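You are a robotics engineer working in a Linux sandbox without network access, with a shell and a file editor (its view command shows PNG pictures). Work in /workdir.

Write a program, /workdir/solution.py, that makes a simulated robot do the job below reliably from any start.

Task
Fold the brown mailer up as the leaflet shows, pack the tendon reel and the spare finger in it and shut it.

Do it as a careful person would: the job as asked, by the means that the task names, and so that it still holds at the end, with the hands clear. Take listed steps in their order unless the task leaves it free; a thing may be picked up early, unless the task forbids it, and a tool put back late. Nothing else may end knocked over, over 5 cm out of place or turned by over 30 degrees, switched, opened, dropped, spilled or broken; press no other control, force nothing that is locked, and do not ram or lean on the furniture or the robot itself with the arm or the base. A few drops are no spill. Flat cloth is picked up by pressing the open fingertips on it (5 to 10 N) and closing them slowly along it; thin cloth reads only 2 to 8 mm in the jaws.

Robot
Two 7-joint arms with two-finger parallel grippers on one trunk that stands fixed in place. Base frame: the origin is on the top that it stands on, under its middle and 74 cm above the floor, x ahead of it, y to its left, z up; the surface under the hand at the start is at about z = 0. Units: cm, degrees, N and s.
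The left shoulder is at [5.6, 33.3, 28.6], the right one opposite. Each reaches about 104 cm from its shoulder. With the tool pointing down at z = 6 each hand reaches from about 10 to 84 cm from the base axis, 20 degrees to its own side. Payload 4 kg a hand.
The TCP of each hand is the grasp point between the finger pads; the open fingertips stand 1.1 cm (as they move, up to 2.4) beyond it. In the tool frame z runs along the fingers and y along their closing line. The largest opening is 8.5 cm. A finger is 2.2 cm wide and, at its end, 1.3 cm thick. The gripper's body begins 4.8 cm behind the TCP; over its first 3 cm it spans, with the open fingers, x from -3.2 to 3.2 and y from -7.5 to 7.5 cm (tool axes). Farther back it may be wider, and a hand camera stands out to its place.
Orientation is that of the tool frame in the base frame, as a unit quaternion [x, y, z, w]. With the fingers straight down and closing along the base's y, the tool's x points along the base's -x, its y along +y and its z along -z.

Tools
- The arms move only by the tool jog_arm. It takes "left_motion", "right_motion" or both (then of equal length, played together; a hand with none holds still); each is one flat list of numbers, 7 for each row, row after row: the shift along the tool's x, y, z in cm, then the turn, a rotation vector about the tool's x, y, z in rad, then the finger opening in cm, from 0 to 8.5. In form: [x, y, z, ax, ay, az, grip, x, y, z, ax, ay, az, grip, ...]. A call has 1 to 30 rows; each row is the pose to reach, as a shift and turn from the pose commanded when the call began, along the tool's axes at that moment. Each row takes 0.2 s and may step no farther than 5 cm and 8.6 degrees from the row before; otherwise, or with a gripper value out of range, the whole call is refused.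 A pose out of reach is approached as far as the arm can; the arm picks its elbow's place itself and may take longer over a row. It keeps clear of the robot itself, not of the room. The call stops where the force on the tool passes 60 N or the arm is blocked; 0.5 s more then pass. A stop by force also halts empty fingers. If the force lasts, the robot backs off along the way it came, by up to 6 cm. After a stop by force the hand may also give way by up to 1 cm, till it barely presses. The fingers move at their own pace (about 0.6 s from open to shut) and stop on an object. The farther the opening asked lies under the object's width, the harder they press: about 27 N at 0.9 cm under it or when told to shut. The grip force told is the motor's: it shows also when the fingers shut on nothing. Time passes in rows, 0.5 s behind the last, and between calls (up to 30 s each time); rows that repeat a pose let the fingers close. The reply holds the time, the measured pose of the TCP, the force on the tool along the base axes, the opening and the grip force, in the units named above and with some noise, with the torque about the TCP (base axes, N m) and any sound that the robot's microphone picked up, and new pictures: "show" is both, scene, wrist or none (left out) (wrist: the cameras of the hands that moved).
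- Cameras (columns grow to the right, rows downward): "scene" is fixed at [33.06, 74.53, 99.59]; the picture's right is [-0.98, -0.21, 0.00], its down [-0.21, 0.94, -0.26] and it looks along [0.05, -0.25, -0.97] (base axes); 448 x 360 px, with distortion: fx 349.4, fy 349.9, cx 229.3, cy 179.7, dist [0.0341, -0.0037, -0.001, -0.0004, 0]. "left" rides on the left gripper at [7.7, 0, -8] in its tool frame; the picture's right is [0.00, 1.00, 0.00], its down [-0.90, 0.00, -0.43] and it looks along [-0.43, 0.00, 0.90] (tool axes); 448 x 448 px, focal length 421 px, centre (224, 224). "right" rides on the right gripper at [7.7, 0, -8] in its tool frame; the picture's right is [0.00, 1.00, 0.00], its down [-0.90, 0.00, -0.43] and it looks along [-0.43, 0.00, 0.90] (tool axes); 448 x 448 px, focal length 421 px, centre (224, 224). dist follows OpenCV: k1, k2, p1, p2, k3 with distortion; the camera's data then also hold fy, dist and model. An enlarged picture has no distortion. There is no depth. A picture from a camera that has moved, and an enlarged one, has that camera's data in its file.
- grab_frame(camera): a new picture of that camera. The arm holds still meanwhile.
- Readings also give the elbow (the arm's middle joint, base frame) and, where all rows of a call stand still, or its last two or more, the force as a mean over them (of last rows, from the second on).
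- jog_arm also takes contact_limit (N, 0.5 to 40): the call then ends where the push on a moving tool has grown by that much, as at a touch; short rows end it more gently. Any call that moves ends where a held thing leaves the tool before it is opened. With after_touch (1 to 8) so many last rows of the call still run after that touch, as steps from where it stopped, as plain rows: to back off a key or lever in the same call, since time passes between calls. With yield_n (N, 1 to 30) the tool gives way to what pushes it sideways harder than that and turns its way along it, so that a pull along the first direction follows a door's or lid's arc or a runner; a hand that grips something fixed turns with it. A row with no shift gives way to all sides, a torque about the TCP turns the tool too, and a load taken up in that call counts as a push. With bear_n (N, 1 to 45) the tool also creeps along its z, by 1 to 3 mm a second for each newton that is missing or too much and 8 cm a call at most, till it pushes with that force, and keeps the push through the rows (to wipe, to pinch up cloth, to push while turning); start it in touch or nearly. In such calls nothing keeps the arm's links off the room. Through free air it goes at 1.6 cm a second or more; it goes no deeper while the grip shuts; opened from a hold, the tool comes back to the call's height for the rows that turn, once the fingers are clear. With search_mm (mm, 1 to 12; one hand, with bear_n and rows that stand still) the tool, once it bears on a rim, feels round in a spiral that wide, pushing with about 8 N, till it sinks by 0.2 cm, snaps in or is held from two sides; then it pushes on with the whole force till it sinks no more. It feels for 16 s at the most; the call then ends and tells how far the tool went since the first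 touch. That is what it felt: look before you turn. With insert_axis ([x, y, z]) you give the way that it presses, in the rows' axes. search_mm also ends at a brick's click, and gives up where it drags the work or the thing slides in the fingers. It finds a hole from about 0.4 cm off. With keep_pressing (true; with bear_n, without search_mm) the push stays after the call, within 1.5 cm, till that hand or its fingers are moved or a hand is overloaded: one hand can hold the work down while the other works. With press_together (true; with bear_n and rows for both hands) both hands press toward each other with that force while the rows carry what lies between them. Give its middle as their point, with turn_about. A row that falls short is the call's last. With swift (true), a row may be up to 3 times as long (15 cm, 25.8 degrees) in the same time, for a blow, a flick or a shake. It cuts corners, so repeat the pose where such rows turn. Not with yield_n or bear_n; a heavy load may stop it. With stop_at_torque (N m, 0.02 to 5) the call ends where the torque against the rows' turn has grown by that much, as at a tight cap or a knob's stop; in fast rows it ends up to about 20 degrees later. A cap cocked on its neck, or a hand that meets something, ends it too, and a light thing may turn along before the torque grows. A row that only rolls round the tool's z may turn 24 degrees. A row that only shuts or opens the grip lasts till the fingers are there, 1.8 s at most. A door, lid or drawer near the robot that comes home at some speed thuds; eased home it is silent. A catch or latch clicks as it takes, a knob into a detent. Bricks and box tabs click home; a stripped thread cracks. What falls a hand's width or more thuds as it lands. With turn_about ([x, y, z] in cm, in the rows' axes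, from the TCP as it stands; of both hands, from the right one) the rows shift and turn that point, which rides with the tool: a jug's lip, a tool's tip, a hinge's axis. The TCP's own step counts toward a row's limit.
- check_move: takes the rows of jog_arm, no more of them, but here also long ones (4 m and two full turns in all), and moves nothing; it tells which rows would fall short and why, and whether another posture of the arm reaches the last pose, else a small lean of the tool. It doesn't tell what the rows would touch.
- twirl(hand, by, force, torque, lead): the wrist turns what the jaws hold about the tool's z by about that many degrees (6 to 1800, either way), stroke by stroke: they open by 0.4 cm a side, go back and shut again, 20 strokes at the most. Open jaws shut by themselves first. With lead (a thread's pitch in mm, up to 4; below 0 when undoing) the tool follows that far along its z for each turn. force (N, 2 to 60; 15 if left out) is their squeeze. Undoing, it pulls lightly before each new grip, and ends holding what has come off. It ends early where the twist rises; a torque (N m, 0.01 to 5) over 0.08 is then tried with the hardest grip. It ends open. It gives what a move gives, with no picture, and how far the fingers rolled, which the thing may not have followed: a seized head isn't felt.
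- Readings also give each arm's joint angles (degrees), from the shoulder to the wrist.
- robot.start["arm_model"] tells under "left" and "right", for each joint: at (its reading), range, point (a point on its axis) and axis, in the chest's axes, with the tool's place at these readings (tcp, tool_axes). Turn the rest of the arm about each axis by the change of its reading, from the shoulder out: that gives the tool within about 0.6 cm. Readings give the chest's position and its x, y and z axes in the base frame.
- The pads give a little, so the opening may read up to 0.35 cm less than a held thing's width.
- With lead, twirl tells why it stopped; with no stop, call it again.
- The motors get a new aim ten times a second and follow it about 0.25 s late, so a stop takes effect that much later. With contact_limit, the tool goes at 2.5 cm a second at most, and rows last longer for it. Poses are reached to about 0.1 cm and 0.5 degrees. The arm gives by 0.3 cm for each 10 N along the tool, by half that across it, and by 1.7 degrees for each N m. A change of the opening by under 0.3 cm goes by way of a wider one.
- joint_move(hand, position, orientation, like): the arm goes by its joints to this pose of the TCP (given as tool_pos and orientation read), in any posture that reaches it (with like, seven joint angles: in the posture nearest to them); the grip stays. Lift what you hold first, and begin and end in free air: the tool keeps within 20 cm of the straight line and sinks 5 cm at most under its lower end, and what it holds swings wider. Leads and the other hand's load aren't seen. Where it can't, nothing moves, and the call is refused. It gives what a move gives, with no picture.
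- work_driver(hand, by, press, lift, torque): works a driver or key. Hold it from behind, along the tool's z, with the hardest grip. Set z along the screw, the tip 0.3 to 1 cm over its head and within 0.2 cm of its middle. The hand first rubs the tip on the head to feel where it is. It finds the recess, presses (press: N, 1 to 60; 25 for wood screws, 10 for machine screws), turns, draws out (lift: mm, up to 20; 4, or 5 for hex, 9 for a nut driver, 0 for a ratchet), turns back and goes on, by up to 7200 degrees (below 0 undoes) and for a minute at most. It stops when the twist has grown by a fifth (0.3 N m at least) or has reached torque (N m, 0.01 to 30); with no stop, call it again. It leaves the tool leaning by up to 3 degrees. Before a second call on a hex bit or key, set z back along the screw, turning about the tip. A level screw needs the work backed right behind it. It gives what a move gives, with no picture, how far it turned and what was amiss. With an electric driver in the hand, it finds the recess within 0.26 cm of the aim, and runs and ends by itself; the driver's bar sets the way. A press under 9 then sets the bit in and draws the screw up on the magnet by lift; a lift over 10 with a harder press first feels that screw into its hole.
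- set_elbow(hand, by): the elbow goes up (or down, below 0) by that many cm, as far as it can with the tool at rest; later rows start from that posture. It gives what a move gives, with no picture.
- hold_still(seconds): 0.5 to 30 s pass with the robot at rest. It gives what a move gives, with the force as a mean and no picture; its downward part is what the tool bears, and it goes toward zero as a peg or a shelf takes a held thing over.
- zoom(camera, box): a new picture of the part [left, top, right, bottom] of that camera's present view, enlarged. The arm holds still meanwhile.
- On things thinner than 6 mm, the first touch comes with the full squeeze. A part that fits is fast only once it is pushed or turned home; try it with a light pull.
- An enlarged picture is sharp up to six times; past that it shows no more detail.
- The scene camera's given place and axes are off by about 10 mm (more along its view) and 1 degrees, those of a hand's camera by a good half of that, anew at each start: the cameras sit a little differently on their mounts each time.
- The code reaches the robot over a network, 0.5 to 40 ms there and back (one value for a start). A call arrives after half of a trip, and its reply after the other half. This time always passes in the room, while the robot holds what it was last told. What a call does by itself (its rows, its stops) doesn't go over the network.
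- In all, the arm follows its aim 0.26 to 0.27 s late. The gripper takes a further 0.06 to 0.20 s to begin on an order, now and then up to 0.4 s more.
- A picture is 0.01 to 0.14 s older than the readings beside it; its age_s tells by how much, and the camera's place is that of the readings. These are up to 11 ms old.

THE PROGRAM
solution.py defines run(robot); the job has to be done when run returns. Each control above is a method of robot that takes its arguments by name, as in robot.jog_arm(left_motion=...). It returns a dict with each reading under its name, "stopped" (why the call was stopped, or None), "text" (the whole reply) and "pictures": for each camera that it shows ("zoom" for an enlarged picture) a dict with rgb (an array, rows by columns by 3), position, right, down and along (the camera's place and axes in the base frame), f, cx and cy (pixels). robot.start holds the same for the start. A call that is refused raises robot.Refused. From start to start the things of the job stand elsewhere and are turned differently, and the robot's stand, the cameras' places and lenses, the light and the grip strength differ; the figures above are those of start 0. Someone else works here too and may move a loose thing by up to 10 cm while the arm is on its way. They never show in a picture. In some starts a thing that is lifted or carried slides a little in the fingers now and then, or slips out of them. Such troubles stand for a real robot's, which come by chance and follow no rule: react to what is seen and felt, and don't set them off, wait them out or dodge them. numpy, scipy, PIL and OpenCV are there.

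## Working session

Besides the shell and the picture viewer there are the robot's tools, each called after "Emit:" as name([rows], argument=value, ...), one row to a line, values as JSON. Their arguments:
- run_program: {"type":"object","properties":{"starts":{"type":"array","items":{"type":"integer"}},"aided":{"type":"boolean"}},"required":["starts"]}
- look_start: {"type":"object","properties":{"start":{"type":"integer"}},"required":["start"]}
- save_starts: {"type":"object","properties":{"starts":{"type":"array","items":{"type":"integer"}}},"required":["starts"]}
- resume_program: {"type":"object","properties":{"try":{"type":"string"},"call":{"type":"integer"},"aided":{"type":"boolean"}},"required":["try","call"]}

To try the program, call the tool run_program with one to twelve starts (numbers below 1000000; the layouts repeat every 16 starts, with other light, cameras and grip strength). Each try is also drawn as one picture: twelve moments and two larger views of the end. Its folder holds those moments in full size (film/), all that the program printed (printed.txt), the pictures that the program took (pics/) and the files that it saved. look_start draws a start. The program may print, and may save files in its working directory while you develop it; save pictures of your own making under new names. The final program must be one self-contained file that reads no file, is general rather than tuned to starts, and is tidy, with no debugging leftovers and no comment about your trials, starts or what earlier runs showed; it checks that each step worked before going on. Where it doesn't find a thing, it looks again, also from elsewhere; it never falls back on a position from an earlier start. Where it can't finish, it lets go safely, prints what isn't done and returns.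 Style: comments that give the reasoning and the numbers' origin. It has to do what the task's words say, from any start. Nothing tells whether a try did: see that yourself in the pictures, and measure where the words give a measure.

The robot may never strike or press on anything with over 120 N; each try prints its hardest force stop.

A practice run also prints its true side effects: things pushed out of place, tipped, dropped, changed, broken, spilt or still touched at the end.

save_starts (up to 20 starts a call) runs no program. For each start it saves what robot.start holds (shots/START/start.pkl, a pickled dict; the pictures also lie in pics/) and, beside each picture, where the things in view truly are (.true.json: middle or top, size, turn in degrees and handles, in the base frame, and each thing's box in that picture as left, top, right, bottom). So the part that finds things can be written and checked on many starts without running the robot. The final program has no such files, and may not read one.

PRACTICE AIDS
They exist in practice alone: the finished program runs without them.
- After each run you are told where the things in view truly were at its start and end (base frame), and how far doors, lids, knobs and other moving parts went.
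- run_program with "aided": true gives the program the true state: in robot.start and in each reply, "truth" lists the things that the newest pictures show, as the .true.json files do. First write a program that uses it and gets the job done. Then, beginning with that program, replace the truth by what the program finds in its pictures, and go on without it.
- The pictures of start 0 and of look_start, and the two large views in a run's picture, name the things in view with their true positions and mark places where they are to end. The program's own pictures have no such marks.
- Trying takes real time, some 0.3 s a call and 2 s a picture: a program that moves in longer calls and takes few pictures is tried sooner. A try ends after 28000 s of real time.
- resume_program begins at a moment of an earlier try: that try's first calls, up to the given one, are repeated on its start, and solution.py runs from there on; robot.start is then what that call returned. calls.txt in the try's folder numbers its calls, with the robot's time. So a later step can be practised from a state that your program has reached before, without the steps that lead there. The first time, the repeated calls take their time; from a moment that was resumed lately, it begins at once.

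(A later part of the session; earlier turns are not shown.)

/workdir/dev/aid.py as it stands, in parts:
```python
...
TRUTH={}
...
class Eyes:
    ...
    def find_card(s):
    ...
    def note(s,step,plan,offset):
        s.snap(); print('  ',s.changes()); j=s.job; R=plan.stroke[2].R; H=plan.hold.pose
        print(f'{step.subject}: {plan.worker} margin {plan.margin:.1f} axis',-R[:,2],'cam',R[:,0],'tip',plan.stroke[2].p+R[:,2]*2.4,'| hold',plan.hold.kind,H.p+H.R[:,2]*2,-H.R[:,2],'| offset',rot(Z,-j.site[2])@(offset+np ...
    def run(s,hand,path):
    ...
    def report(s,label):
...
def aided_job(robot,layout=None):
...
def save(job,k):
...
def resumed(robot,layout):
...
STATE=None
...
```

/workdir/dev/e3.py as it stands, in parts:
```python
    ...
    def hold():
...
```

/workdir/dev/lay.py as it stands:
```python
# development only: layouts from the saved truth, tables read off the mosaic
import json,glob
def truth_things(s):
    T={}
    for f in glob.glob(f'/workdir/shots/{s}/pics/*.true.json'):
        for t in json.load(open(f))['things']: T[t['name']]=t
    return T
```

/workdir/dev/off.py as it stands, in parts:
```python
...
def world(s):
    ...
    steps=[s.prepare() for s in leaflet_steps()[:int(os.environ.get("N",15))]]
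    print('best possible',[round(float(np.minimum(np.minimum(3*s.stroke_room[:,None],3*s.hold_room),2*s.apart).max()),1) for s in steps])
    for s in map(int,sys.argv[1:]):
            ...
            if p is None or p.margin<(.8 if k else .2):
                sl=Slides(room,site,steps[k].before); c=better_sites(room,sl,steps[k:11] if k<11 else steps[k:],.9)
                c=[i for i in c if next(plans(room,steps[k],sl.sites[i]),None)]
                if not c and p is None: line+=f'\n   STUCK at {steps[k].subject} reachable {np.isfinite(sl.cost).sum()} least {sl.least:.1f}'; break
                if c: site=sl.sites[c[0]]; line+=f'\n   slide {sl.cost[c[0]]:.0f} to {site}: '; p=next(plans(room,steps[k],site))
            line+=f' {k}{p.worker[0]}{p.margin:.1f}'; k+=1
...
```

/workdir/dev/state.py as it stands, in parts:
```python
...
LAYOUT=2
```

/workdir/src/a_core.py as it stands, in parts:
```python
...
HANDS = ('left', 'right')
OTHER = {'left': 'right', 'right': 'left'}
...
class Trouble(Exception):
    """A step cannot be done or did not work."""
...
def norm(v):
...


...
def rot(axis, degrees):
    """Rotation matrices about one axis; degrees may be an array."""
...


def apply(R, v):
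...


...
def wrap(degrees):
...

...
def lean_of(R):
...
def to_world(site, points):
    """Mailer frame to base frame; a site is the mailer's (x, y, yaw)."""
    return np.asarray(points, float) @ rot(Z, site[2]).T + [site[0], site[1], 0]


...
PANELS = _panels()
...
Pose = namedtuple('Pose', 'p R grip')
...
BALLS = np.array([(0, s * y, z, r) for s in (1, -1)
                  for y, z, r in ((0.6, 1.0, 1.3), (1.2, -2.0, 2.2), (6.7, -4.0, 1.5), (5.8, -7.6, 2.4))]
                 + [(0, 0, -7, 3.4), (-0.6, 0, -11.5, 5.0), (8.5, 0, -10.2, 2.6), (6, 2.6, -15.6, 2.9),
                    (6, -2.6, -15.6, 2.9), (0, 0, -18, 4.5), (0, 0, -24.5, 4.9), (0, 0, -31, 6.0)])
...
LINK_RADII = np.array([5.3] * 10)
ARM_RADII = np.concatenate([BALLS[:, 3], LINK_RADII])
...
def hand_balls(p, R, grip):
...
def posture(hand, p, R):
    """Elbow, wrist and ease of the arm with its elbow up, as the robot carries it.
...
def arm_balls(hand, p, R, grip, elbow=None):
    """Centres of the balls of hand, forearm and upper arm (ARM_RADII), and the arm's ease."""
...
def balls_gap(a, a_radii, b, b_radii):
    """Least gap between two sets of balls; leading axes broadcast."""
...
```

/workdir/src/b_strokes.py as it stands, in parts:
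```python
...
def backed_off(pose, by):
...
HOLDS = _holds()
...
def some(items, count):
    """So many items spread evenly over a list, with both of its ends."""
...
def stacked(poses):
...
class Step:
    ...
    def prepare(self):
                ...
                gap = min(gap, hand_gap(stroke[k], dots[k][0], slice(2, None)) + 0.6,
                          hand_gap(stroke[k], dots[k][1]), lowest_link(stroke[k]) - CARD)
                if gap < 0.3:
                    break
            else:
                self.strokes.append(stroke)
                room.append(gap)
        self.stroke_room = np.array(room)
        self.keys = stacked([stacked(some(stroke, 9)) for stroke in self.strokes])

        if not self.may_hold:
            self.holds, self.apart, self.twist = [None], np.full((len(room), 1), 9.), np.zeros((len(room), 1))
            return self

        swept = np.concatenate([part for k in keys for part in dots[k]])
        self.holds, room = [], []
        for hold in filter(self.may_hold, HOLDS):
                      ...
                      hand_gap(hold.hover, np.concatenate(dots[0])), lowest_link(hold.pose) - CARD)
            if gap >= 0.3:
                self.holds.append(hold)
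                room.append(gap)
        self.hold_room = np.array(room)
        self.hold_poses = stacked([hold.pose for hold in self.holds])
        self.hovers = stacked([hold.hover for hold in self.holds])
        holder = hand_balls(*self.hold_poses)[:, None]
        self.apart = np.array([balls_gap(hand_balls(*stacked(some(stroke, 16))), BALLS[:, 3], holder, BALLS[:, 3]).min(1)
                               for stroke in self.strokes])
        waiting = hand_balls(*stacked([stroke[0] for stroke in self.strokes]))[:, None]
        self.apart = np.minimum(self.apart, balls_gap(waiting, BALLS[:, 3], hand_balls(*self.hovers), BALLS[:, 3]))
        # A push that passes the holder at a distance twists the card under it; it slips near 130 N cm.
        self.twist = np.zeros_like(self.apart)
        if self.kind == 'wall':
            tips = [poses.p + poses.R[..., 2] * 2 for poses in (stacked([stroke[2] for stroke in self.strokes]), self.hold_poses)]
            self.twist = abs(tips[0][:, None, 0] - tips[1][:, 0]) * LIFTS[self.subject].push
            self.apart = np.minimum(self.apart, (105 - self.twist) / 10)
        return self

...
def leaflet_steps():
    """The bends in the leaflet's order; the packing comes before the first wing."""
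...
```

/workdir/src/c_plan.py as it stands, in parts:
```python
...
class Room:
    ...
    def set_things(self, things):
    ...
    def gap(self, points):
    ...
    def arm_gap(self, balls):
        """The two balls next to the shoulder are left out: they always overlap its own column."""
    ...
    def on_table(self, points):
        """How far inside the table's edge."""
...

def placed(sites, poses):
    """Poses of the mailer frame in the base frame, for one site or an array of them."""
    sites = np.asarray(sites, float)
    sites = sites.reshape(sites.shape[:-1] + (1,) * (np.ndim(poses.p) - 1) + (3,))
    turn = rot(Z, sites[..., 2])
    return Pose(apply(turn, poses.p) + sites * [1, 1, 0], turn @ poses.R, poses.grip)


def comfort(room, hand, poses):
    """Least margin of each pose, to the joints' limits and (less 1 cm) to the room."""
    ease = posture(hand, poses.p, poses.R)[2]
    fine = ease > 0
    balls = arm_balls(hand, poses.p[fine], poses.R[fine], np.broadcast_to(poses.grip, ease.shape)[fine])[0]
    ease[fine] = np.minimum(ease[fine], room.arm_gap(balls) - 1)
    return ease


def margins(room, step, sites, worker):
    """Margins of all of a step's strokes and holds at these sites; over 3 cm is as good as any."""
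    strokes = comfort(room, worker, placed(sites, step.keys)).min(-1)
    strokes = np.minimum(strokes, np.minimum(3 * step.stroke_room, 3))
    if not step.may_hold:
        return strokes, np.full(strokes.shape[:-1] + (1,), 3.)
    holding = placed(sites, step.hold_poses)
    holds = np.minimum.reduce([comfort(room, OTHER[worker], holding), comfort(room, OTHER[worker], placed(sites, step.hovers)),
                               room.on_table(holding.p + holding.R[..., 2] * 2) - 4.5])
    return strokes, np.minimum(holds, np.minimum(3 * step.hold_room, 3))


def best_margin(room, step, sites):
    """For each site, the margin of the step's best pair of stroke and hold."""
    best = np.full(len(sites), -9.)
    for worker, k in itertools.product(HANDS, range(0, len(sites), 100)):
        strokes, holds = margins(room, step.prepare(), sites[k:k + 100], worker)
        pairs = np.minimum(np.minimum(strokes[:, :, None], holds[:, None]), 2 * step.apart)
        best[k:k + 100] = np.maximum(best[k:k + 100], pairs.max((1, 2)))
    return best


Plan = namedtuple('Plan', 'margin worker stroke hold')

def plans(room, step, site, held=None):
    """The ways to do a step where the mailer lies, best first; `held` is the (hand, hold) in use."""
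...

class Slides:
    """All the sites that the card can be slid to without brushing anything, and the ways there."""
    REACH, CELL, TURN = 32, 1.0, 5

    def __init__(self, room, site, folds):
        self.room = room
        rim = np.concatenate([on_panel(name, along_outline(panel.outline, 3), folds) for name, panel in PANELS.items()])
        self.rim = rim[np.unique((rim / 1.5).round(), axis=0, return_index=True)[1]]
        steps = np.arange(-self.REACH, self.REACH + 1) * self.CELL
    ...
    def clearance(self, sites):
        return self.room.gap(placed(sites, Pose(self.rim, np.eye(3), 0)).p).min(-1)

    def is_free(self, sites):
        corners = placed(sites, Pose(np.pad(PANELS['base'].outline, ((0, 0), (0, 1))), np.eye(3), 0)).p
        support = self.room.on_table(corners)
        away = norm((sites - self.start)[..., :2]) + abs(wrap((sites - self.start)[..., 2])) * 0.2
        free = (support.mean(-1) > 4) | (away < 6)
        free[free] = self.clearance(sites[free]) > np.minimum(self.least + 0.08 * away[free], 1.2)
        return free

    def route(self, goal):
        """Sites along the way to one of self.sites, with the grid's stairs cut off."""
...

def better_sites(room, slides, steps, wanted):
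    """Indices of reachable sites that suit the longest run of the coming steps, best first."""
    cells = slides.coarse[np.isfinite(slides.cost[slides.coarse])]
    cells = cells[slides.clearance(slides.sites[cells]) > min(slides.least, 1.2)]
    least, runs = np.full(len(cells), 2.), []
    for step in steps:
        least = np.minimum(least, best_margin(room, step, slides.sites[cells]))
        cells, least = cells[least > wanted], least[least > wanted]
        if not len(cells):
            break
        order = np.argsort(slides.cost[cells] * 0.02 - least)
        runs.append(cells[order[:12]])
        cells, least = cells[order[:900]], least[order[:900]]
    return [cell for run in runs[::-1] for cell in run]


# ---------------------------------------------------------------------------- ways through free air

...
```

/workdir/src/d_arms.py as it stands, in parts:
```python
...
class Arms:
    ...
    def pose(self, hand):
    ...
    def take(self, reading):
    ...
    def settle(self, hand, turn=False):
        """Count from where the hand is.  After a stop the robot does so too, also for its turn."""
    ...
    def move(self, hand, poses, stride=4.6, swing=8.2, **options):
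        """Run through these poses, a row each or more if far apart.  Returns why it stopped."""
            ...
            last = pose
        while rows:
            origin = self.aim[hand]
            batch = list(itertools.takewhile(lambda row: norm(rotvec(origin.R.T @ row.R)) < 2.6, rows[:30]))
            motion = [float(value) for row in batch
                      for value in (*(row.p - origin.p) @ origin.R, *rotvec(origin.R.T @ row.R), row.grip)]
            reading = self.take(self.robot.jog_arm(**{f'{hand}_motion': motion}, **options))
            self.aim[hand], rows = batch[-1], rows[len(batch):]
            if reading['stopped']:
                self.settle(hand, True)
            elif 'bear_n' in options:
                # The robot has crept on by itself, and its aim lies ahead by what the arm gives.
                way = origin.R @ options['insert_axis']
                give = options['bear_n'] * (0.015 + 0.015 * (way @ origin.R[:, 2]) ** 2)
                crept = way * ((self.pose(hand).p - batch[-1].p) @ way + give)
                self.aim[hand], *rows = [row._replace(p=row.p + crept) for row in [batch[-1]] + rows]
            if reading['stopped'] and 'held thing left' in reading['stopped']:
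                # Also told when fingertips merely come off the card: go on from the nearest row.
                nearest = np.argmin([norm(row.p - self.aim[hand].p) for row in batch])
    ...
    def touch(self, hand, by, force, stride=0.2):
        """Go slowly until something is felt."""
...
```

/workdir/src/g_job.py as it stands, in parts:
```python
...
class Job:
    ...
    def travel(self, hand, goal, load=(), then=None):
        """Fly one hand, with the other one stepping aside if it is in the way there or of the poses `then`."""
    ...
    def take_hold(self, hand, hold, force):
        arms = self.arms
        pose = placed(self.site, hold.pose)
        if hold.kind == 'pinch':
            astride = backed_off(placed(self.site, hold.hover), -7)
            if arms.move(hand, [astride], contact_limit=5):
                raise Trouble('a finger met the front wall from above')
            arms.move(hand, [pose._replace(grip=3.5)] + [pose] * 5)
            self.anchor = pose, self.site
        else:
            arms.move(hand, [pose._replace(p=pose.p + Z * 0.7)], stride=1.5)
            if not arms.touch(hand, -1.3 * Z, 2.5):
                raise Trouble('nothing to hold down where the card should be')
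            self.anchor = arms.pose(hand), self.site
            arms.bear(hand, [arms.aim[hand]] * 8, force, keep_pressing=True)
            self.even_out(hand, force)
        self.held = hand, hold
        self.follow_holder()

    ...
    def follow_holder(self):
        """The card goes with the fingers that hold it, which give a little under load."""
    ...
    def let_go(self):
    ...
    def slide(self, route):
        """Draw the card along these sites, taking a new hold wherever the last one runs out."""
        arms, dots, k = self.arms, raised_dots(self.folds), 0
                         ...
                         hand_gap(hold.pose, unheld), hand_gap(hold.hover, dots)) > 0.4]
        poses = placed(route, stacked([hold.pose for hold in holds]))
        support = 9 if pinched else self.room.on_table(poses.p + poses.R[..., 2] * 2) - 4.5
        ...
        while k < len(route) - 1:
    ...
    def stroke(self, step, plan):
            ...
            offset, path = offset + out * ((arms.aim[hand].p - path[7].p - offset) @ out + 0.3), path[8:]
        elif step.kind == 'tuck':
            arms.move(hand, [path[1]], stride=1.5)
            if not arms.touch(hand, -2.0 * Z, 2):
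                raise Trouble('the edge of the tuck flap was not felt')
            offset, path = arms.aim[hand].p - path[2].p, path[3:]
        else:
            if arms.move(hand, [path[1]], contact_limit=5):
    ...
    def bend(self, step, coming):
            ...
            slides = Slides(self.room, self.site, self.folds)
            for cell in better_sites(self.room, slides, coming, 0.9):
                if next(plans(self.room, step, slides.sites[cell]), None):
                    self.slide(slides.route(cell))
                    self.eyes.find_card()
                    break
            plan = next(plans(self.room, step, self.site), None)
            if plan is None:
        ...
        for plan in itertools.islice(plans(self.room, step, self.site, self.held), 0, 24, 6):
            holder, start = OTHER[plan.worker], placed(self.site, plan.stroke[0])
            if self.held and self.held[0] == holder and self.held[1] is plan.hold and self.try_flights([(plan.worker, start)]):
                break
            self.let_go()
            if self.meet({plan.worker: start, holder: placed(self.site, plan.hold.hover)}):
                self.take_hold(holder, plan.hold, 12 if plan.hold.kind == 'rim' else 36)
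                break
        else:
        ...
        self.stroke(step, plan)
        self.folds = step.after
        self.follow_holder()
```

```bash
cd /workdir && python - <<'EOF'
p='src/g_job.py'; s=open(p).read()
s=s.replace("""        if hold.kind == 'pinch':
            astride = backed_off(placed(self.site, hold.hover), -7)
            if arms.move(hand, [astride], contact_limit=5):
                raise Trouble('a finger met the front wall from above')
""","""        if hold.kind in ('pinch', 'lid'):
            astride = backed_off(placed(self.site, hold.hover), -7)
            if arms.move(hand, [astride], contact_limit=5):
                raise Trouble('a finger met the edge that it was to pass')
""")
s=s.replace("""        if hold.kind == 'pinch':
            arms.move(hand, [arms.aim[hand]._replace(grip=3.5)] * 3""","""        if hold.kind in ('pinch', 'lid'):
            arms.move(hand, [arms.aim[hand]._replace(grip=3.5)] * 3""")
s=s.replace("""        elif step.kind == 'tuck':
            arms.move(hand, [path[1]], stride=1.5)
            if not arms.touch(hand, -2.0 * Z, 2):
                raise Trouble('the edge of the tuck flap was not felt')
            offset, path = arms.aim[hand].p - path[2].p, path[3:]
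""","")
s=s.replace("""            holder, start = OTHER[plan.worker], placed(self.site, plan.stroke[0])
            if self.held and""","""            holder, start = OTHER[plan.worker], placed(self.site, plan.stroke[0])
            if plan.hold is None:
                self.let_go()
                if self.travel(plan.worker, start, then=placed(self.site, stacked(some(plan.stroke, 9)))):
                    break
                continue
            if self.held and""")
s=s.replace("""        self.folds = step.after
        self.follow_holder()""","""        self.folds = step.after
        if self.held:
            self.follow_holder()""")
open(p,'w').write(s)
p='dev/aid.py'; s=open(p).read()
s=s.replace("H=plan.hold.pose","hold=plan.hold or HOLDS[0]._replace(kind='none'); H=hold.pose").replace("plan.hold.kind,H.p","hold.kind,H.p")
open(p,'w').write(s)
EOF
cat > dev/m1.py <<'EOF'
def run(robot):
    job,k0=resumed(robot,LAYOUT) if STATE else (aided_job(robot),0); steps=leaflet_steps()
    job.folds=steps[k0].before
    for k in range(k0,LAST):
        step=steps[k]
        job.eyes.chunk=CHUNK.get(k,99)
        job.eyes.pics=True
        job.bend(step,steps[k:11] if k<11 else steps[k:]); job.eyes.report(step.subject); save(job,k+1)
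        if step.subject in TRUTH and TRUTH[step.subject]['now']<35: return
    job.let_go(); job.arms.take(robot.hold_still(seconds=5)); job.eyes.report('end')
CHUNK={11:8,13:10,14:4}; LAST=15
EOF
cat > /tmp/o2.py <<'EOF'
exec(open('/workdir/dev/off.py').read().split("if __name__")[0])
S=leaflet_steps(); room,site,things=world(2); room.set_things([]); site=np.array([36.5,34.3,111.])
for k in range(11,15):
    p=next(plans(room,S[k],site),None); print(k,p and (p.margin,p.worker))
EOF
python /tmp/o2.py; ./rs runs/053_start2 11 dev/m1.py
```

```text
11 None
12 (np.float64(0.9952688217163086), 'left')
13 None
14 (np.float64(0.09570365799440594), 'right')
resume 053_start2 call 208
```

```bash
cd /workdir && cat >> /tmp/o2.py <<'EOF'
t=time.time(); sl=Slides(room,site,S[11].before); c=better_sites(room,sl,S[11:],.9); print(time.time()-t)
for i in c[:14]:
    print(sl.sites[i],sl.cost[i].round(),[(lambda p:p and (round(float(p.margin),1),p.worker[0]))(next(plans(room,S[k],sl.sites[i]),None)) for k in range(11,15)])
EOF
python /tmp/o2.py
```

```text
11 None
12 (np.float64(0.9952688217163086), 'left')
13 None
14 (np.float64(0.09570365799440594), 'right')
80.25082159042358
[ 42.5  58.3 171. ] 31.0 [(1.5, 'l'), (1.8, 'l'), (2.7, 'l'), None]
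[ 36.5  49.3 211. ] 26.0 [(1.7, 'l'), None, (1.8, 'l'), None]
[ 27.5  58.3 181. ] 33.0 [(1.4, 'l'), (1.8, 'l'), (2.7, 'l'), None]
[ 36.5  61.3 181. ] 33.0 [(1.4, 'l'), (1.8, 'l'), (2.7, 'l'), None]
[ 33.5  46.3 211. ] 26.0 [(1.5, 'l'), None, (1.8, 'l'), None]
[ 33.5  61.3 181. ] 34.0 [(1.5, 'l'), (1.8, 'l'), (2.7, 'l'), None]
[ 42.5  61.3 171. ] 34.0 [(1.5, 'l'), (1.6, 'l'), (2.7, 'l'), None]
[ 42.5  55.3 171. ] 28.0 [(1.4, 'l'), (1.8, 'l'), (2.7, 'l'), None]
[ 30.5  61.3 181. ] 35.0 [(1.5, 'l'), (1.8, 'l'), (2.7, 'l'), None]
[ 33.5  34.3 131. ] 5.0 [(1.2, 'l'), (1.4, 'l'), (1.2, 'l'), None]
[ 27.5  61.3 181. ] 36.0 [(1.5, 'l'), (1.8, 'l'), (2.7, 'l'), None]
[ 36.5  64.3 181. ] 36.0 [(1.7, 'l'), (1.8, 'l'), (2.7, 'l'), None]
[ 33.5  46.3 141. ] 15.0 [(1.5, 'l'), (1.8, 'l'), None, None]
[ 30.5  40.3 131. ] 10.0 [(1.5, 'l'), (1.8, 'l'), None, (1.3, 'l')]
```

```bash
cd /workdir && cat > dev/m1.py <<'EOF'
def goto(job,site):
    job.let_go(); n=int(max(norm((np.array(site)-job.site)[:2]),abs(wrap(site[2]-job.site[2]))/5))+2
    job.slide(np.linspace(job.site,[*site[:2],job.site[2]+wrap(site[2]-job.site[2])],n)); job.eyes.find_card()
def run(robot):
    job,k0=resumed(robot,LAYOUT) if STATE else (aided_job(robot),0); steps=leaflet_steps()
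    job.folds=steps[k0].before
    for k in range(k0,LAST):
        step=steps[k]
        job.eyes.chunk=CHUNK.get(k,99)
        job.eyes.pics=True
        if k in GOTO: goto(job,GOTO[k])
        job.bend(step,steps[k:11] if k<11 else steps[k:]); job.eyes.report(step.subject); save(job,k+1)
        if step.subject in TRUTH and TRUTH[step.subject]['now']<35: return
    job.let_go(); job.arms.take(robot.hold_still(seconds=5)); job.eyes.report('end')
CHUNK={11:8,13:10,14:4}; LAST=15; GOTO={11:(33.5,34.3,131),14:(30.5,40.3,131)}
EOF
./rs runs/053_start2 11 dev/m1.py
```

```text
resume 053_start2 call 208
```

Emit:
resume_program(try="053_start2", call=208, aided=true)

```text
start 2: the program ran to its end; ended at 655 s after 100 calls; force stops 0; side effects: wh mailer flap is still touched; picture: runs/054_start2/film.png
truly, at the start (base frame, cm): brown mailer middle [27.5, 43.4, 0.1], turned -108.0 degrees; tendon reel middle [49.2, 59.3, 0.9], turned 172.0 degrees; brown mailer inside top [27.9, 43.3, 0.3], turned -108.0 degrees; spare finger middle [38.3, 64.7, 1.0], turned -44.0 degrees; brown mailer back wall middle [35.3, 40.9, 0.1], turned to -0.0 degrees (shut 90.0, open 0.0); leaflet middle [57.6, 15.3, 13.3], turned -138.0 degrees; brown mailer left back ear middle [38.4, 51.0, 0.1], turned to 0.0 degrees (shut 90.0, open 0.0); brown mailer lid middle [42.9, 38.4, 0.1], turned to -0.0 degrees (shut 90.0, open 0.0); brown mailer left lid wing middle [46.0, 47.8, 0.1], turned to 0.0 degrees (shut 90.0, open 0.0); brown mailer left outer wall middle [31.2, 54.6, 0.1], turned to -0.0 degrees (shut 90.0, open 0.0); brown mailer left wall top middle [32.2, 57.7, 0.1], turned to -0.0 degrees (shut 90.0, open 0.0); brown mailer tuck flap middle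 [50.2, 36.0, 0.1], turned to -0.0 degrees (shut 90.0, open 0.0); brown mailer right back ear middle [31.8, 30.8, 0.1], turned to 0.0 degrees (shut 90.0, open 0.0); brown mailer right lid wing middle [39.8, 28.9, 0.1], turned to 0.0 degrees (shut 90.0, open 0.0); brown mailer left inner wall middle [33.2, 60.8, 0.1], turned to -0.0 degrees (shut 90.0, open 0.0); brown mailer front wall middle [19.8, 45.9, 0.1], turned to 0.0 degrees (shut 90.0, open 0.0)
truly, at the end (base frame, cm): brown mailer middle [34.1, 43.5, 0.1], turned 126.0 degrees; tendon reel middle [49.2, 59.3, 0.9], turned 172.0 degrees; brown mailer inside top [33.8, 43.3, 0.3], turned 126.0 degrees; spare finger middle [38.3, 64.7, 1.0], turned -44.0 degrees; brown mailer tuck flap middle [33.5, 43.1, 17.3], turned to 48.6 degrees (shut 90.0, open 0.0); brown mailer left back ear middle [36.8, 35.0, 2.9], turned to 89.5 degrees (shut 90.0, open 0.0); brown mailer left outer wall middle [39.3, 36.5, 3.2], turned to 89.6 degrees (shut 90.0, open 0.0); brown mailer left wall top middle [39.1, 36.7, 6.2], turned to 83.7 degrees (shut 90.0, open 0.0); brown mailer left inner wall middle [38.9, 37.0, 3.3], turned to 95.6 degrees (shut 90.0, open 0.0); brown mailer lid middle [30.9, 41.1, 11.1], turned to 9.9 degrees (shut 90.0, open 0.0); brown mailer left lid wing middle [37.1, 36.3, 10.7], turned to 93.1 degrees (shut 90.0, open 0.0); brown mailer right lid wing middle [28.2, 48.4, 10.7], turned to 95.9 degrees (shut 90.0, open 0.0); brown mailer back wall middle [30.0, 40.5, 3.2], turned to 91.3 degrees (shut 90.0, open 0.0); brown mailer right wall top middle [29.1, 50.3, 6.2], turned to 82.9 degrees (shut 90.0, open 0.0); brown mailer front wall middle [38.2, 46.6, 3.1], turned to 89.5 degrees (shut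 90.0, open 0.0); brown mailer right inner wall middle [29.3, 50.0, 3.3], turned to 96.4 degrees (shut 90.0, open 0.0)
truly, parts that move: brown mailer back wall turns from 90 (shut) to 0 (open) degrees: -0 at the start, -0 to 91.3 on the way, 91.3 at the end; brown mailer left back ear turns from 90 (shut) to 0 (open) degrees: 0 at the start, 0 to 90.4 on the way, 89.5 at the end; brown mailer lid turns from 90 (shut) to 0 (open) degrees: -0 at the start, -61.9 to 31.6 on the way, 9.9 at the end; brown mailer left lid wing turns from 90 (shut) to 0 (open) degrees: 0 at the start, 0 to 167.3 on the way, 93.1 at the end; brown mailer left outer wall turns from 90 (shut) to 0 (open) degrees: -0 at the start, -0 to 90.4 on the way, 89.6 at the end; brown mailer left wall top turns from 90 (shut) to 0 (open) degrees: -0 at the start, -0 to 83.7 on the way, 83.7 at the end; brown mailer tuck flap turns from 90 (shut) to 0 (open) degrees: -0 at the start, -0.6 to 90.8 on the way, 48.6 at the end; brown mailer right back ear turns from 90 (shut) to 0 (open) degrees: 0 at the start, 0 to 89.4 on the way, 89.4 at the end
62  0.79] | offset [0. 0. 0.] call 255
   10/37 z12 F [-1.8  1.2  2.9] err [-0.06  0.05  0.11] g 0.23 e=-0.1,-0.2,-1.0 lid=-40 tf=17 H [ 0.  0. -0.]
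   20/37 z13 F [-0.2  1.1  1.3] err [0.06 0.01 0.09] g 0.23 e=0.1,-0.1,-0.0 lid=-41 tf=77 H [-0. -0.  0.]
   30/37 z14 F [-0.6  0.   0.6] err [-0.02  0.    0.05] g 0.23 e=-0.0,-0.2,-1.0 tf=64 H [ 0. -0. -0.]
   37/37 z15 F [ 0.1  0.  -1.3] err [ 0.21 -0.11  0.05] g 6.01 e=-0.0,-0.2,-0.0 tf=44 H [0. 0. 1.]
== tuck flap t=591 call 264 z16: bw=83 fw=90 lbe=89 lfe=90 liw=96 lwing=93 low=90 lwt=84 lid=-41 rbe=89 rfe=89 riw=96 rwing=96 row=90 rwt=83 tf=44 | site [ 33.63  34.26 131.03] err [-0.   -0.22] -0.0 0
   elbow left [21.68 33.24 67.63] [23.36, 50.62, 63.2]
  site error [-0.16  0.05] -0.2
   e=0.0,0.0,0.0
   ~ left hand out of reach, approached as far as the arm can: row 2 (row 2: joint 4 at its end (1 is at the shoulder); short by 3.0 cm and 0.0 degrees)
   e=0.3,0.2,0.1 lbe=90
lid: left margin 1.5 axis [-0.34  0.53  0.78] cam [-0.94 -0.19 -0.28] tip [ 3.98  8.58 13.59] | hold rim [-9.3  -1.    6.19] [-0.67 -0.    0.74] | offset [0. 0. 0.] call 283
   4/45 z19 F [0. 0. 0.] err [-0.78  1.58  2.43] g 8.48 lid=-29 tf=45 H [-3.  1. 11.]
   8/45 z20 F [0.1 1.1 1.2] err [-0.82  1.61  2.49] g 8.50 bw=87 lid=-12 tf=54 H [-4. -0. 10.]
   12/45 z21 F [0.4 0.5 0.2] err [-0.8   1.62  2.43] g 8.50 bw=88 lid=15 tf=45 H [-4.  1. 11.]
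   16/45 z22 F [-0.1  0.3 -0.4] err [-0.88  1.66  2.33] g 7.73 lid=27 tf=44 H [-4.  2. 12.]
   20/45 z23 F [0.4 0.6 3. ] err [-0.95  1.62  2.43] g 6.81 lid=25 tf=51 H [-5.  2. 12.]
   24/45 z24 F [ 2.7  2.5 19.5] err [-0.92  1.72  2.96] g 6.42 lid=17 tf=63 H [-4.  2. 12.]
   28/45 z25 F [ 1.6  5.1 18.5] err [-0.86  2.03  2.86] g 6.37 bw=91 e=0.4,0.1,0.1 lid=8 tf=78 H [-3. -0.  3.]
   32/45 z26 F [-0.7  4.5 13.7] err [-0.84  1.87  2.72] g 6.40 e=0.5,-0.6,-0.9 lid=6 tf=91 H [-2. -0. -1.]
   36/45 z27 F [0.1 0.2 4.3] err [-0.92  1.69  2.45] g 8.50 e=0.8,-0.1,0.1 lid=16 tf=72 H [ 0.  0. -0.]
   40/45 z28 F [0.3 1.4 4.5] err [-1.03  1.63  2.46] g 8.50 e=0.7,-3.0,-0.9 lid=18 tf=69 H [-0. -0.  0.]
   44/45 z29 F [ 0.   1.8 13.8] err [-1.01  1.79  2.86] g 8.50 e=0.7,-3.5,-1.9 lid=32 tf=74 H [-0. -1. -0.]
   45/45 z30 F [ 0.4 -0.   0.1] err [-0.92  1.57  2.29] g 8.50 e=0.6,-4.5,-4.9 lid=10 tf=49 H [ 0.  1. -0.]
== lid t=655 call 308 z31: bw=91 fw=90 lbe=90 lfe=90 liw=96 lwing=93 low=90 lwt=84 lid=10 rbe=89 rfe=89 riw=96 rwing=96 row=90 rwt=83 tf=49 | site [ 30.8   39.94 130.91] err [ 0.53 -4.82] -4.9 0
```

```bash
cd /workdir && head -c 3500 runs/054_start2/printed.txt; ls runs/054_start2 | head -60 | tr '\n' ' '; grep -n "" runs/054_start2/calls.txt | sed -n 280,290p | cut -c1-200; ./sheet v/a.png 4 0.8 runs/054_start2/z0[4-9]*.png runs/054_start2/z1[0-6]*.png runs/054_start2/z2[1-3]*.png
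```

```text
   ~ right hand out of reach, approached as far as the arm can: row 1
   elbow right [ 15.55 -19.88  67.41] [11.47, -16.72, 66.89]
  site error [-0.07  0.03] 0.3
   bw=83 e=0.0,0.0,0.0 fw=90 lbe=89 lfe=90 lid=-46 liw=96 low=90 lwing=1 lwt=84 rbe=89 rfe=89 riw=96 row=90 rwing=1 rwt=83
   e=0.0,0.1,-0.0 lid=-41
left lid wing: left margin 1.2 axis [-0.42 -0.4   0.81] cam [ 0.91 -0.19  0.38] tip [-13.37  11.41   8.39] | hold lid [ 2.5  12.54 12.37] [-0.    0.74  0.67] | offset [0. 0. 0.] call 229
   8/37 z3 F [-0.6  0.   0.6] err [-0.23 -0.    0.04] g 0.02 e=0.1,0.1,-0.0 lwing=65 H [ 1. -1.  0.]
   16/37 z4 F [-0.8 -1.3  0.2] err [-0.28 -0.16 -0.04] g 0.02 lwing=144 H [ 1.  1. -0.]
   24/37 z5 F [-0.7 -1.   0.5] err [-0.24 -0.26  0.02] g 0.02 e=0.1,0.1,-1.0 lwing=167 H [1. 1. 0.]
   32/37 z6 F [-0.  -0.9 -0.4] err [-0.23 -0.07 -0.  ] g 0.02 e=0.1,0.1,-0.0 lwing=140 H [0. 2. 2.]
   37/37 z7 F [ 0.2  0.1 -0.7] err [-0.22 -0.05  0.15] g 0.02 lwing=93 H [-0. -0.  0.]
== left lid wing t=536 call 240 z8: bw=83 fw=90 lbe=89 lfe=90 liw=96 lwing=93 low=90 lwt=84 lid=-41 rbe=89 rfe=89 riw=96 rwing=1 row=90 rwt=83 | site [ 33.63  34.26 131.03] err [0.04 0.13] -0.0 0
   ~ left hand out of reach, approached as far as the arm can: row 1
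   elbow left [12.44 51.93 65.61] [14.86, 50.87, 65.55]
   e=0.0,0.1,-0.0 rwing=-5
right lid wing: left margin 1.4 axis [ 0.42 -0.4   0.81] cam [ 0.45 -0.69 -0.57] tip [13.67 11.39  7.89] | hold lid [ 2.5  12.54 12.37] [-0.    0.74  0.67] | offset [0. 0. 0.] call 244
== right lid wing t=557 call 247 z10: bw=83 fw=90 lbe=89 lfe=90 liw=96 lwing=93 low=90 lwt=84 lid=-41 rbe=89 rfe=89 riw=96 rwing=96 row=90 rwt=83 | site [ 33.63  34.26 131.03] err [0.04 0.13] -0.0 0
   elbow left [ 3.86 18.53 68.04] [-15.94, 18.81, 61.43]
   rwing=96
tuck flap: left margin 1.3 axis [-0.    0.74  0.67] cam [-1.  0. -0.] tip [-2.5  14.92 14.51] | hold none [-3.    1.86  0.74] [-0.    0.62  0.79] | offset [0. 0. 0.] call 255
   10/37 z12 F [-1.8  1.2  2.9] err [-0.06  0.05  0.11] g 0.23 e=-0.1,-0.2,-1.0 lid=-40 tf=17 H [ 0.  0. -0.]
   20/37 z13 F [-0.2  1.1  1.3] err [0.06 0.01 0.09] g 0.23 e=0.1,-0.1,-0.0 lid=-41 tf=77 H [-0. -0.  0.]
   30/37 z14 F [-0.6  0.   0.6] err [-0.02  0.    0.05] g 0.23 e=-0.0,-0.2,-1.0 tf=64 H [ 0. -0. -0.]
   37/37 z15 F [ 0.1  0.  -1.3] err [ 0.21 -0.11  0.05] g 6.01 e=-0.0,-0.2,-0.0 tf=44 H [0. 0. 1.]
== tuck flap t=591 call 264 z16: bw=83 fw=90 lbe=89 lfe=90 liw=96 lwing=93 low=90 lwt=84 lid=-41 rbe=89 rfe=89 riw=96 rwing=96 row=90 rwt=83 tf=44 | site [ 33.63  34.26 131.03] err [-0.   -0.22] -0.0 0
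   elbow left [21.68 33.24 67.63] [23.36, 50.62, 63.2]
  site error [-0.16  0.05] -0.2
   e=0.0,0.0,0.0
   ~ left hand out of reach, approached as far as the arm can: row 2 (row 2: joint 4 at its end (1 is at the shoulder); short by 3.0 cm and 0.0 degrees)
   e=0.3,0.2,0.1 lbe=90
lid: left margin 1.5 axis [-0.34  0.53  0.78] cam [-0.94 -0.19 -0.28] tip [ 3.98  8.58 13.59] | hold rim [-9.3  -1.    6.19] [-0.67 -0.    0.74] | offset [0. 0. 0.] call 283
   4/45 z19 F [0. 0. 0.] err [-0.78  1.58  2.43] g 8.48 lid=-29 tf=45 H [-3.  1. 11.]
   8/45 z20 F [0.1 1.1 1.2] err [-0.82  1.61  2.49] g 8.50 bw=87 lid=-12 tf=54 H [-4. -0. 10.]
   12/45 z21 F [0.4 0.5 0.2] err [-0.8   1.62  2.43] g 8.50 bw=88 lid=15 tf=45 H [-4.  1. 11.]
   16/45 z22 F [-0.1  0.3 -0.4] err [-0.88  1.66  2.33] g 7.73 lid=27 tf=44 H [-4.  2. 12.]
   20/45 z23 F [0.4 0.6 3. ] err [-0.95  1.62  2.43] g 6.81 lid=25 tf=51 H [-5.  2. 12.]
   24/45 z24 F [ 2.calls.txt film film.png pics printed.txt solution.py state12.pkl state13.pkl state14.pkl state15.pkl z01.png z02.png z03.png z04.png z05.png z06.png z07.png z08left_lid_wing.png z09.png z10right_lid_wing.png z11.png z12.png z13.png z14.png z15.png z16tuck_flap.png z17.png z18.png z19.png z20.png z21.png z22.png z23.png z24.png z25.png z26.png z27.png z28.png z29.png z30.png z31lid.png 280:280 629.6 s jog_arm
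281:281 630.9 s jog_arm
282:282 633.3 s jog_arm
283:283 633.3 s zoom
284:284 634.9 s jog_arm
285:285 634.9 s zoom
286:286 636.6 s jog_arm
287:287 636.6 s zoom
288:288 638.1 s jog_arm
289:289 638.1 s zoom
290:290 640.1 s jog_arm
```

View /workdir/v/a.png

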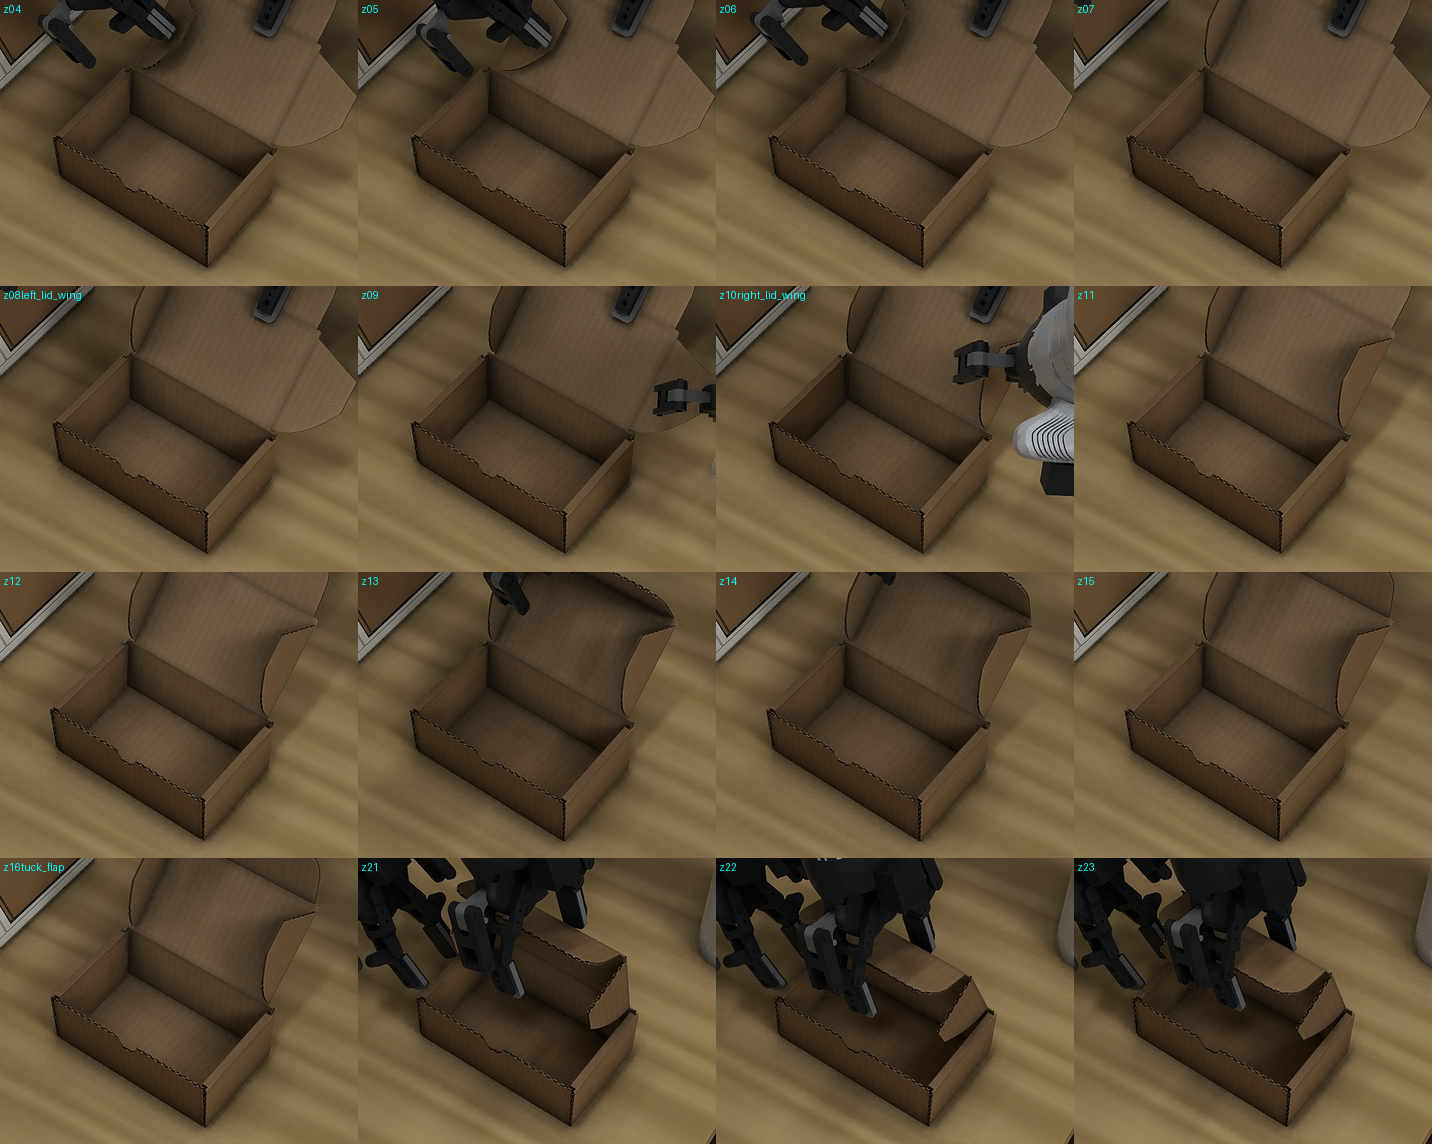

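```bash
cd /workdir && python - <<'EOF'
p='src/c_plan.py'; s=open(p).read()
a=s.index("def placed(sites, poses):"); b=s.index("class Slides:")
s=s[:a]+'''def placed(sites, poses):
    """Poses of the mailer frame in the base frame; arrays of sites and of poses broadcast."""
    sites = np.asarray(sites, float)
    turn = rot(Z, sites[..., 2])
    return Pose(apply(turn, poses.p) + sites * [1, 1, 0], turn @ poses.R, poses.grip)


def picked(poses, *index):
    return Pose(*(part[index] for part in poses))


def comfort(room, hand, poses):
    """Least margin of each pose, to the joints' limits and (less 1 cm) to the room."""
    ease = posture(hand, poses.p, poses.R)[2]
    fine = ease > 0
    balls = arm_balls(hand, poses.p[fine], poses.R[fine], np.broadcast_to(poses.grip, ease.shape)[fine])[0]
    ease[fine] = np.minimum(ease[fine], room.arm_gap(balls) - 1)
    return ease


def margins(room, step, sites, worker, wanted=0.):
    """Margins of a step's strokes and of its holds at each site; over 3 cm is as good as any.

    Whatever has fallen below the wanted margin is not looked at any further.
    """
    strokes = np.tile(np.minimum(3 * step.stroke_room, 3), (len(sites), 1))
    for key in range(step.keys.p.shape[1]):
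        i, j = np.nonzero(strokes > wanted)
        strokes[i, j] = np.minimum(strokes[i, j], comfort(room, worker, placed(sites[i], picked(step.keys, j, key))))
    if not step.may_hold:
        return strokes, np.full((len(sites), 1), 3.)
    holds = np.minimum(3 * step.hold_room, 3) * ((strokes > wanted) @ (2 * step.apart > wanted))
    for poses in (step.hovers, step.hold_poses):
        i, j = np.nonzero(holds > wanted)
        poses = placed(sites[i], picked(poses, j))
        holds[i, j] = np.minimum(holds[i, j], comfort(room, OTHER[worker], poses))
    pressing = np.array([hold.kind in ('base', 'flap') for hold in step.holds])[j]
    holds[i, j] = np.minimum(holds[i, j], np.where(pressing, room.on_table(poses.p + poses.R[..., 2] * 2) - 4.5, 3))
    return strokes, holds


def best_margin(room, step, sites, wanted):
    """For each site, the margin of the step's best pair of stroke and hold."""
    best = np.full(len(sites), -9.)
    for worker, k in itertools.product(HANDS, range(0, len(sites), 300)):
        strokes, holds = margins(room, step.prepare(), sites[k:k + 300], worker, wanted)
        for i in np.nonzero((strokes.max(1) > wanted) & (holds.max(1) > wanted))[0]:
            best[k + i] = max(best[k + i], np.minimum(np.minimum(strokes[i, :, None], holds[i]), 2 * step.apart).max())
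    return best


Plan = namedtuple('Plan', 'margin worker stroke hold')


def plans(room, step, site, held=None):
    """The ways to do a step where the mailer lies, best first; `held` is the (hand, hold) in use."""
    @functools.cache
    def working(worker, i):
        poses = placed(site, stacked(step.strokes[i]))
        return comfort(room, worker, poses).min(), arm_balls(worker, *poses)[0][::4]

    options = []
    for worker in HANDS:
        (strokes,), (holds,) = margins(room, step.prepare(), site[None], worker)
        for i in np.nonzero(strokes > 0)[0]:
            strokes[i] = min(strokes[i], working(worker, i)[0])
        pairs = np.minimum(np.minimum(strokes[:, None], holds), 2 * step.apart)
        merit = pairs + 0.15 * (strokes[:, None] + holds + np.minimum(step.apart, 4)) - step.twist / 60
        merit -= 0.03 * lean_of(step.keys.R[:, 2, None])          # upright is surer
        if step.may_hold:
            merit -= 0.01 * lean_of(step.hold_poses.R)
            merit += [held is not None and held[0] != worker and held[1] is hold for hold in step.holds]
        options += [(-merit[i, j], pairs[i, j], worker, i, j) for i, j in zip(*np.nonzero(pairs > 0))]
    for _, margin, worker, i, j in sorted(options)[:200]:
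        if step.may_hold:
            one, other = working(worker, i)[1], arm_balls(OTHER[worker], *placed(site, step.holds[j].pose))[0]
            links = slice(len(BALLS), None)
            if min(balls_gap(one, ARM_RADII, other[links], LINK_RADII).min(),
                   balls_gap(one[:, links], LINK_RADII, other, ARM_RADII).min()) < 2.5:
                continue
        yield Plan(margin, worker, step.strokes[i], step.holds[j])


'''+s[b:]
s=s.replace("return self.room.gap(placed(sites, Pose(self.rim, np.eye(3), 0)).p).min(-1)","return self.room.gap(to_world(sites[..., None, :], self.rim)).min(-1)")
s=s.replace("corners = placed(sites, Pose(np.pad(PANELS['base'].outline, ((0, 0), (0, 1))), np.eye(3), 0)).p","corners = to_world(sites[..., None, :], np.pad(PANELS['base'].outline, ((0, 0), (0, 1))))")
a=s.index("def better_sites("); b=s.index("# ---------------------------------------------------------------------------- ways through")
s=s[:a]+'''def better_site(room, slides, steps, wanted):
    """The index of the reachable site that suits the longest run of the coming steps, or None."""
    cells = slides.coarse[np.isfinite(slides.cost[slides.coarse])]
    cells = cells[slides.clearance(slides.sites[cells]) > min(slides.least, 1.2)]
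    least, runs = np.full(len(cells), 2.), []
    for step in steps:
        least = np.minimum(least, best_margin(room, step, slides.sites[cells], wanted))
        cells, least = cells[least > wanted], least[least > wanted]
        if not len(cells):
            break
        order = np.argsort(slides.cost[cells] * 0.02 - least)
        runs.append(cells[order[:45:3]])
        cells, least = cells[order[:1500]], least[order[:1500]]
    for count in range(len(runs), 0, -1):                         # so far the arms were looked at one by one
        for cell in runs[count - 1]:
            found = (next(plans(room, step, slides.sites[cell]), None) for step in steps[:count])
            if all(plan and plan.margin > wanted for plan in found):
                return cell
    return None


'''+s[b:]
open(p,'w').write(s)

p='src/a_core.py'; s=open(p).read()
s=s.replace("""    return np.asarray(points, float) @ rot(Z, site[2]).T + [site[0], site[1], 0]""","""    site = np.asarray(site, float)
    return apply(rot(Z, site[..., 2]), points) + site * [1, 1, 0]""")
open(p,'w').write(s)

p='src/b_strokes.py'; s=open(p).read()
s=s.replace("self.keys = stacked([stacked(some(stroke, 9)) for stroke in self.strokes])","self.keys = stacked([stacked([stroke[0], *some(stroke[1:], 7)]) for stroke in self.strokes])")
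s=s.replace("""        self.apart = np.array([balls_gap(hand_balls(*stacked(some(stroke, 16))), BALLS[:, 3], holder, BALLS[:, 3]).min(1)
                               for stroke in self.strokes])""","""        radii = BALLS[:, 3] + 1.0 * (BALLS[:, 2] < -20)           # the robot keeps its wrists further apart
        self.apart = np.array([balls_gap(hand_balls(*stacked(some(stroke, 16))), radii, holder, radii).min(1)
                               for stroke in self.strokes])""")
s=s.replace("balls_gap(waiting, BALLS[:, 3], hand_balls(*self.hovers), BALLS[:, 3])","balls_gap(waiting, radii, hand_balls(*self.hovers), radii)")
open(p,'w').write(s)

p='src/g_job.py'; s=open(p).read()
s=s.replace("poses = placed(route, stacked([hold.pose for hold in holds]))","poses = placed(route[:, None], stacked([hold.pose for hold in holds]))")
s=s.replace("""            for cell in better_sites(self.room, slides, coming, 0.9):
                if next(plans(self.room, step, slides.sites[cell]), None):
                    self.slide(slides.route(cell))
                    self.eyes.find_card()
                    break
""","""            cell = better_site(self.room, slides, coming, 0.9)
            if cell is not None:
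                self.slide(slides.route(cell))
                self.eyes.find_card()
""")
open(p,'w').write(s)

p='src/d_arms.py'; s=open(p).read()
s=s.replace("""            if reading['stopped']:
                self.settle(hand, True)
""","""            if 'out of reach' in reading['text'] and norm(self.pose(hand).p - batch[-1].p) > 0.5:
                reading = {**reading, 'stopped': reading['stopped'] or 'out of reach'}
            if reading['stopped']:
                self.settle(hand, True)
""")
open(p,'w').write(s)

p='dev/off.py'; s=open(p).read()
s=s.replace("""c=better_sites(room,sl,steps[k:11] if k<11 else steps[k:],.9)
                c=[i for i in c if next(plans(room,steps[k],sl.sites[i]),None)]""","""t1=time.time(); c=better_site(room,sl,steps[k:11] if k<11 else steps[k:],.9)
                c=[] if c is None else [c]""").replace("to {site}: '","to {site} [{time.time()-t1:.0f}s]: '")
s=s.replace("3*s.hold_room),2*s.apart).max()),1) for s in steps])","3*getattr(s,'hold_room',1)),2*s.apart).max()),1) for s in steps])")
open(p,'w').write(s)
EOF
(timeout 560 python dev/off.py 2 0 4 > /tmp/a.txt 2>&1 &  timeout 560 python dev/off.py 14 13 12 > /tmp/b.txt 2>&1; wait); cat /tmp/a.txt /tmp/b.txt
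```

```text
best possible [6.6, 6.7, 1.8, 2.5, 2.3, 2.5, 2.3, 2.1, 2.1, 2.1, 2.1, 1.8, 1.8, 2.7, 2.0]
== layout 2 [  27.5   43.4 -108. ]
 0l2.4 1l2.3 2l1.8
   slide 8 to [ 27.5  43.4 -68. ] [6s]:  3l1.8 4l1.9
   slide 31 to [33.5 25.4 32. ] [9s]:  5l1.8 6l2.2 7l2.1 8l2.1 9r1.5 10r2.1
   slide 44 to [ 39.5  55.4 172. ] [23s]:  11l1.5 12l1.4 13l2.7
   slide 17 to [ 42.5  55.4 452. ] [10s]:  14l2.0   (98s)
== layout 0 [  23.5   43.9 -108. ]
 0l2.4 1l1.7 2l1.8
   slide 9 to [ 26.5  43.9 -68. ] [5s]:  3l2.5 4l1.9
   slide 34 to [29.5 25.9 32. ] [5s]:  5l2.1 6l2.3 7l2.1 8l1.9 9r2.1 10r2.1
   slide 46 to [ 44.5  55.9 172. ] [23s]:  11l1.7 12l1.8 13l2.7
   slide 18 to [ 41.5  52.9 452. ] [7s]:  14l2.0   (86s)
== layout 4 [ 29.5  40.4 173. ]
 0l2.0
   slide 12 to [ 32.5  49.4 513. ] [0s]:  1l1.2 2l1.1
   slide 29 to [ 29.5  28.4 593. ] [5s]:  3l2.2 4l1.8
   slide 44 to [ 32.5  25.4 753. ] [8s]:  5l2.5 6l2.1 7l2.1 8l2.1 9r1.4 10r2.1
   slide 44 to [ 41.5  55.4 893. ] [17s]:  11l1.5 12l1.4 13l2.7
   slide 16 to [  41.5   55.4 1173. ] [8s]:  14l2.0   (91s)
best possible [6.6, 6.7, 1.8, 2.5, 2.3, 2.5, 2.3, 2.1, 2.1, 2.1, 2.1, 1.8, 1.8, 2.7, 2.0]
== layout 14 [ 19. -21.  99.]
 0r1.5
   STUCK at back wall reachable 10 least -2.7   (8s)
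== layout 13 [ 12.5  10.9 -80. ]
 0r0.3
   slide 21 to [ 12.5  -4.1 210. ] [2s]:  1r1.4 2r1.8
   slide 67 to [ 33.5 -28.1 500. ] [3s]:  3r2.2 4r1.9
   slide 39 to [ 30.5 -28.1 640. ] [7s]:  5r2.0 6r1.9 7r2.0
   slide 12 to [ 30.5 -22.1 690. ] [7s]:  8r2.1 9l2.1 10l2.1 11r1.5
   slide 16 to [  18.5  -16.1 1030. ] [21s]:  12r1.6 13l2.7 14l2.0   (111s)
== layout 12 [ 17.5  20.1 -76. ]
 0r2.3
   slide 27 to [ 17.5  20.1 174. ] [0s]:  1r1.4 2r1.8
   STUCK at left back ear reachable 8318 least 1.0   (30s)
```

```bash
cd /workdir && sed -i 's/^CHUNK=.*/CHUNK={14:3}; LAST=15; GOTO={}/' dev/m1.py && ./rs runs/054_start2 14 dev/m1.py
```

```text
resume 054_start2 call 264
```

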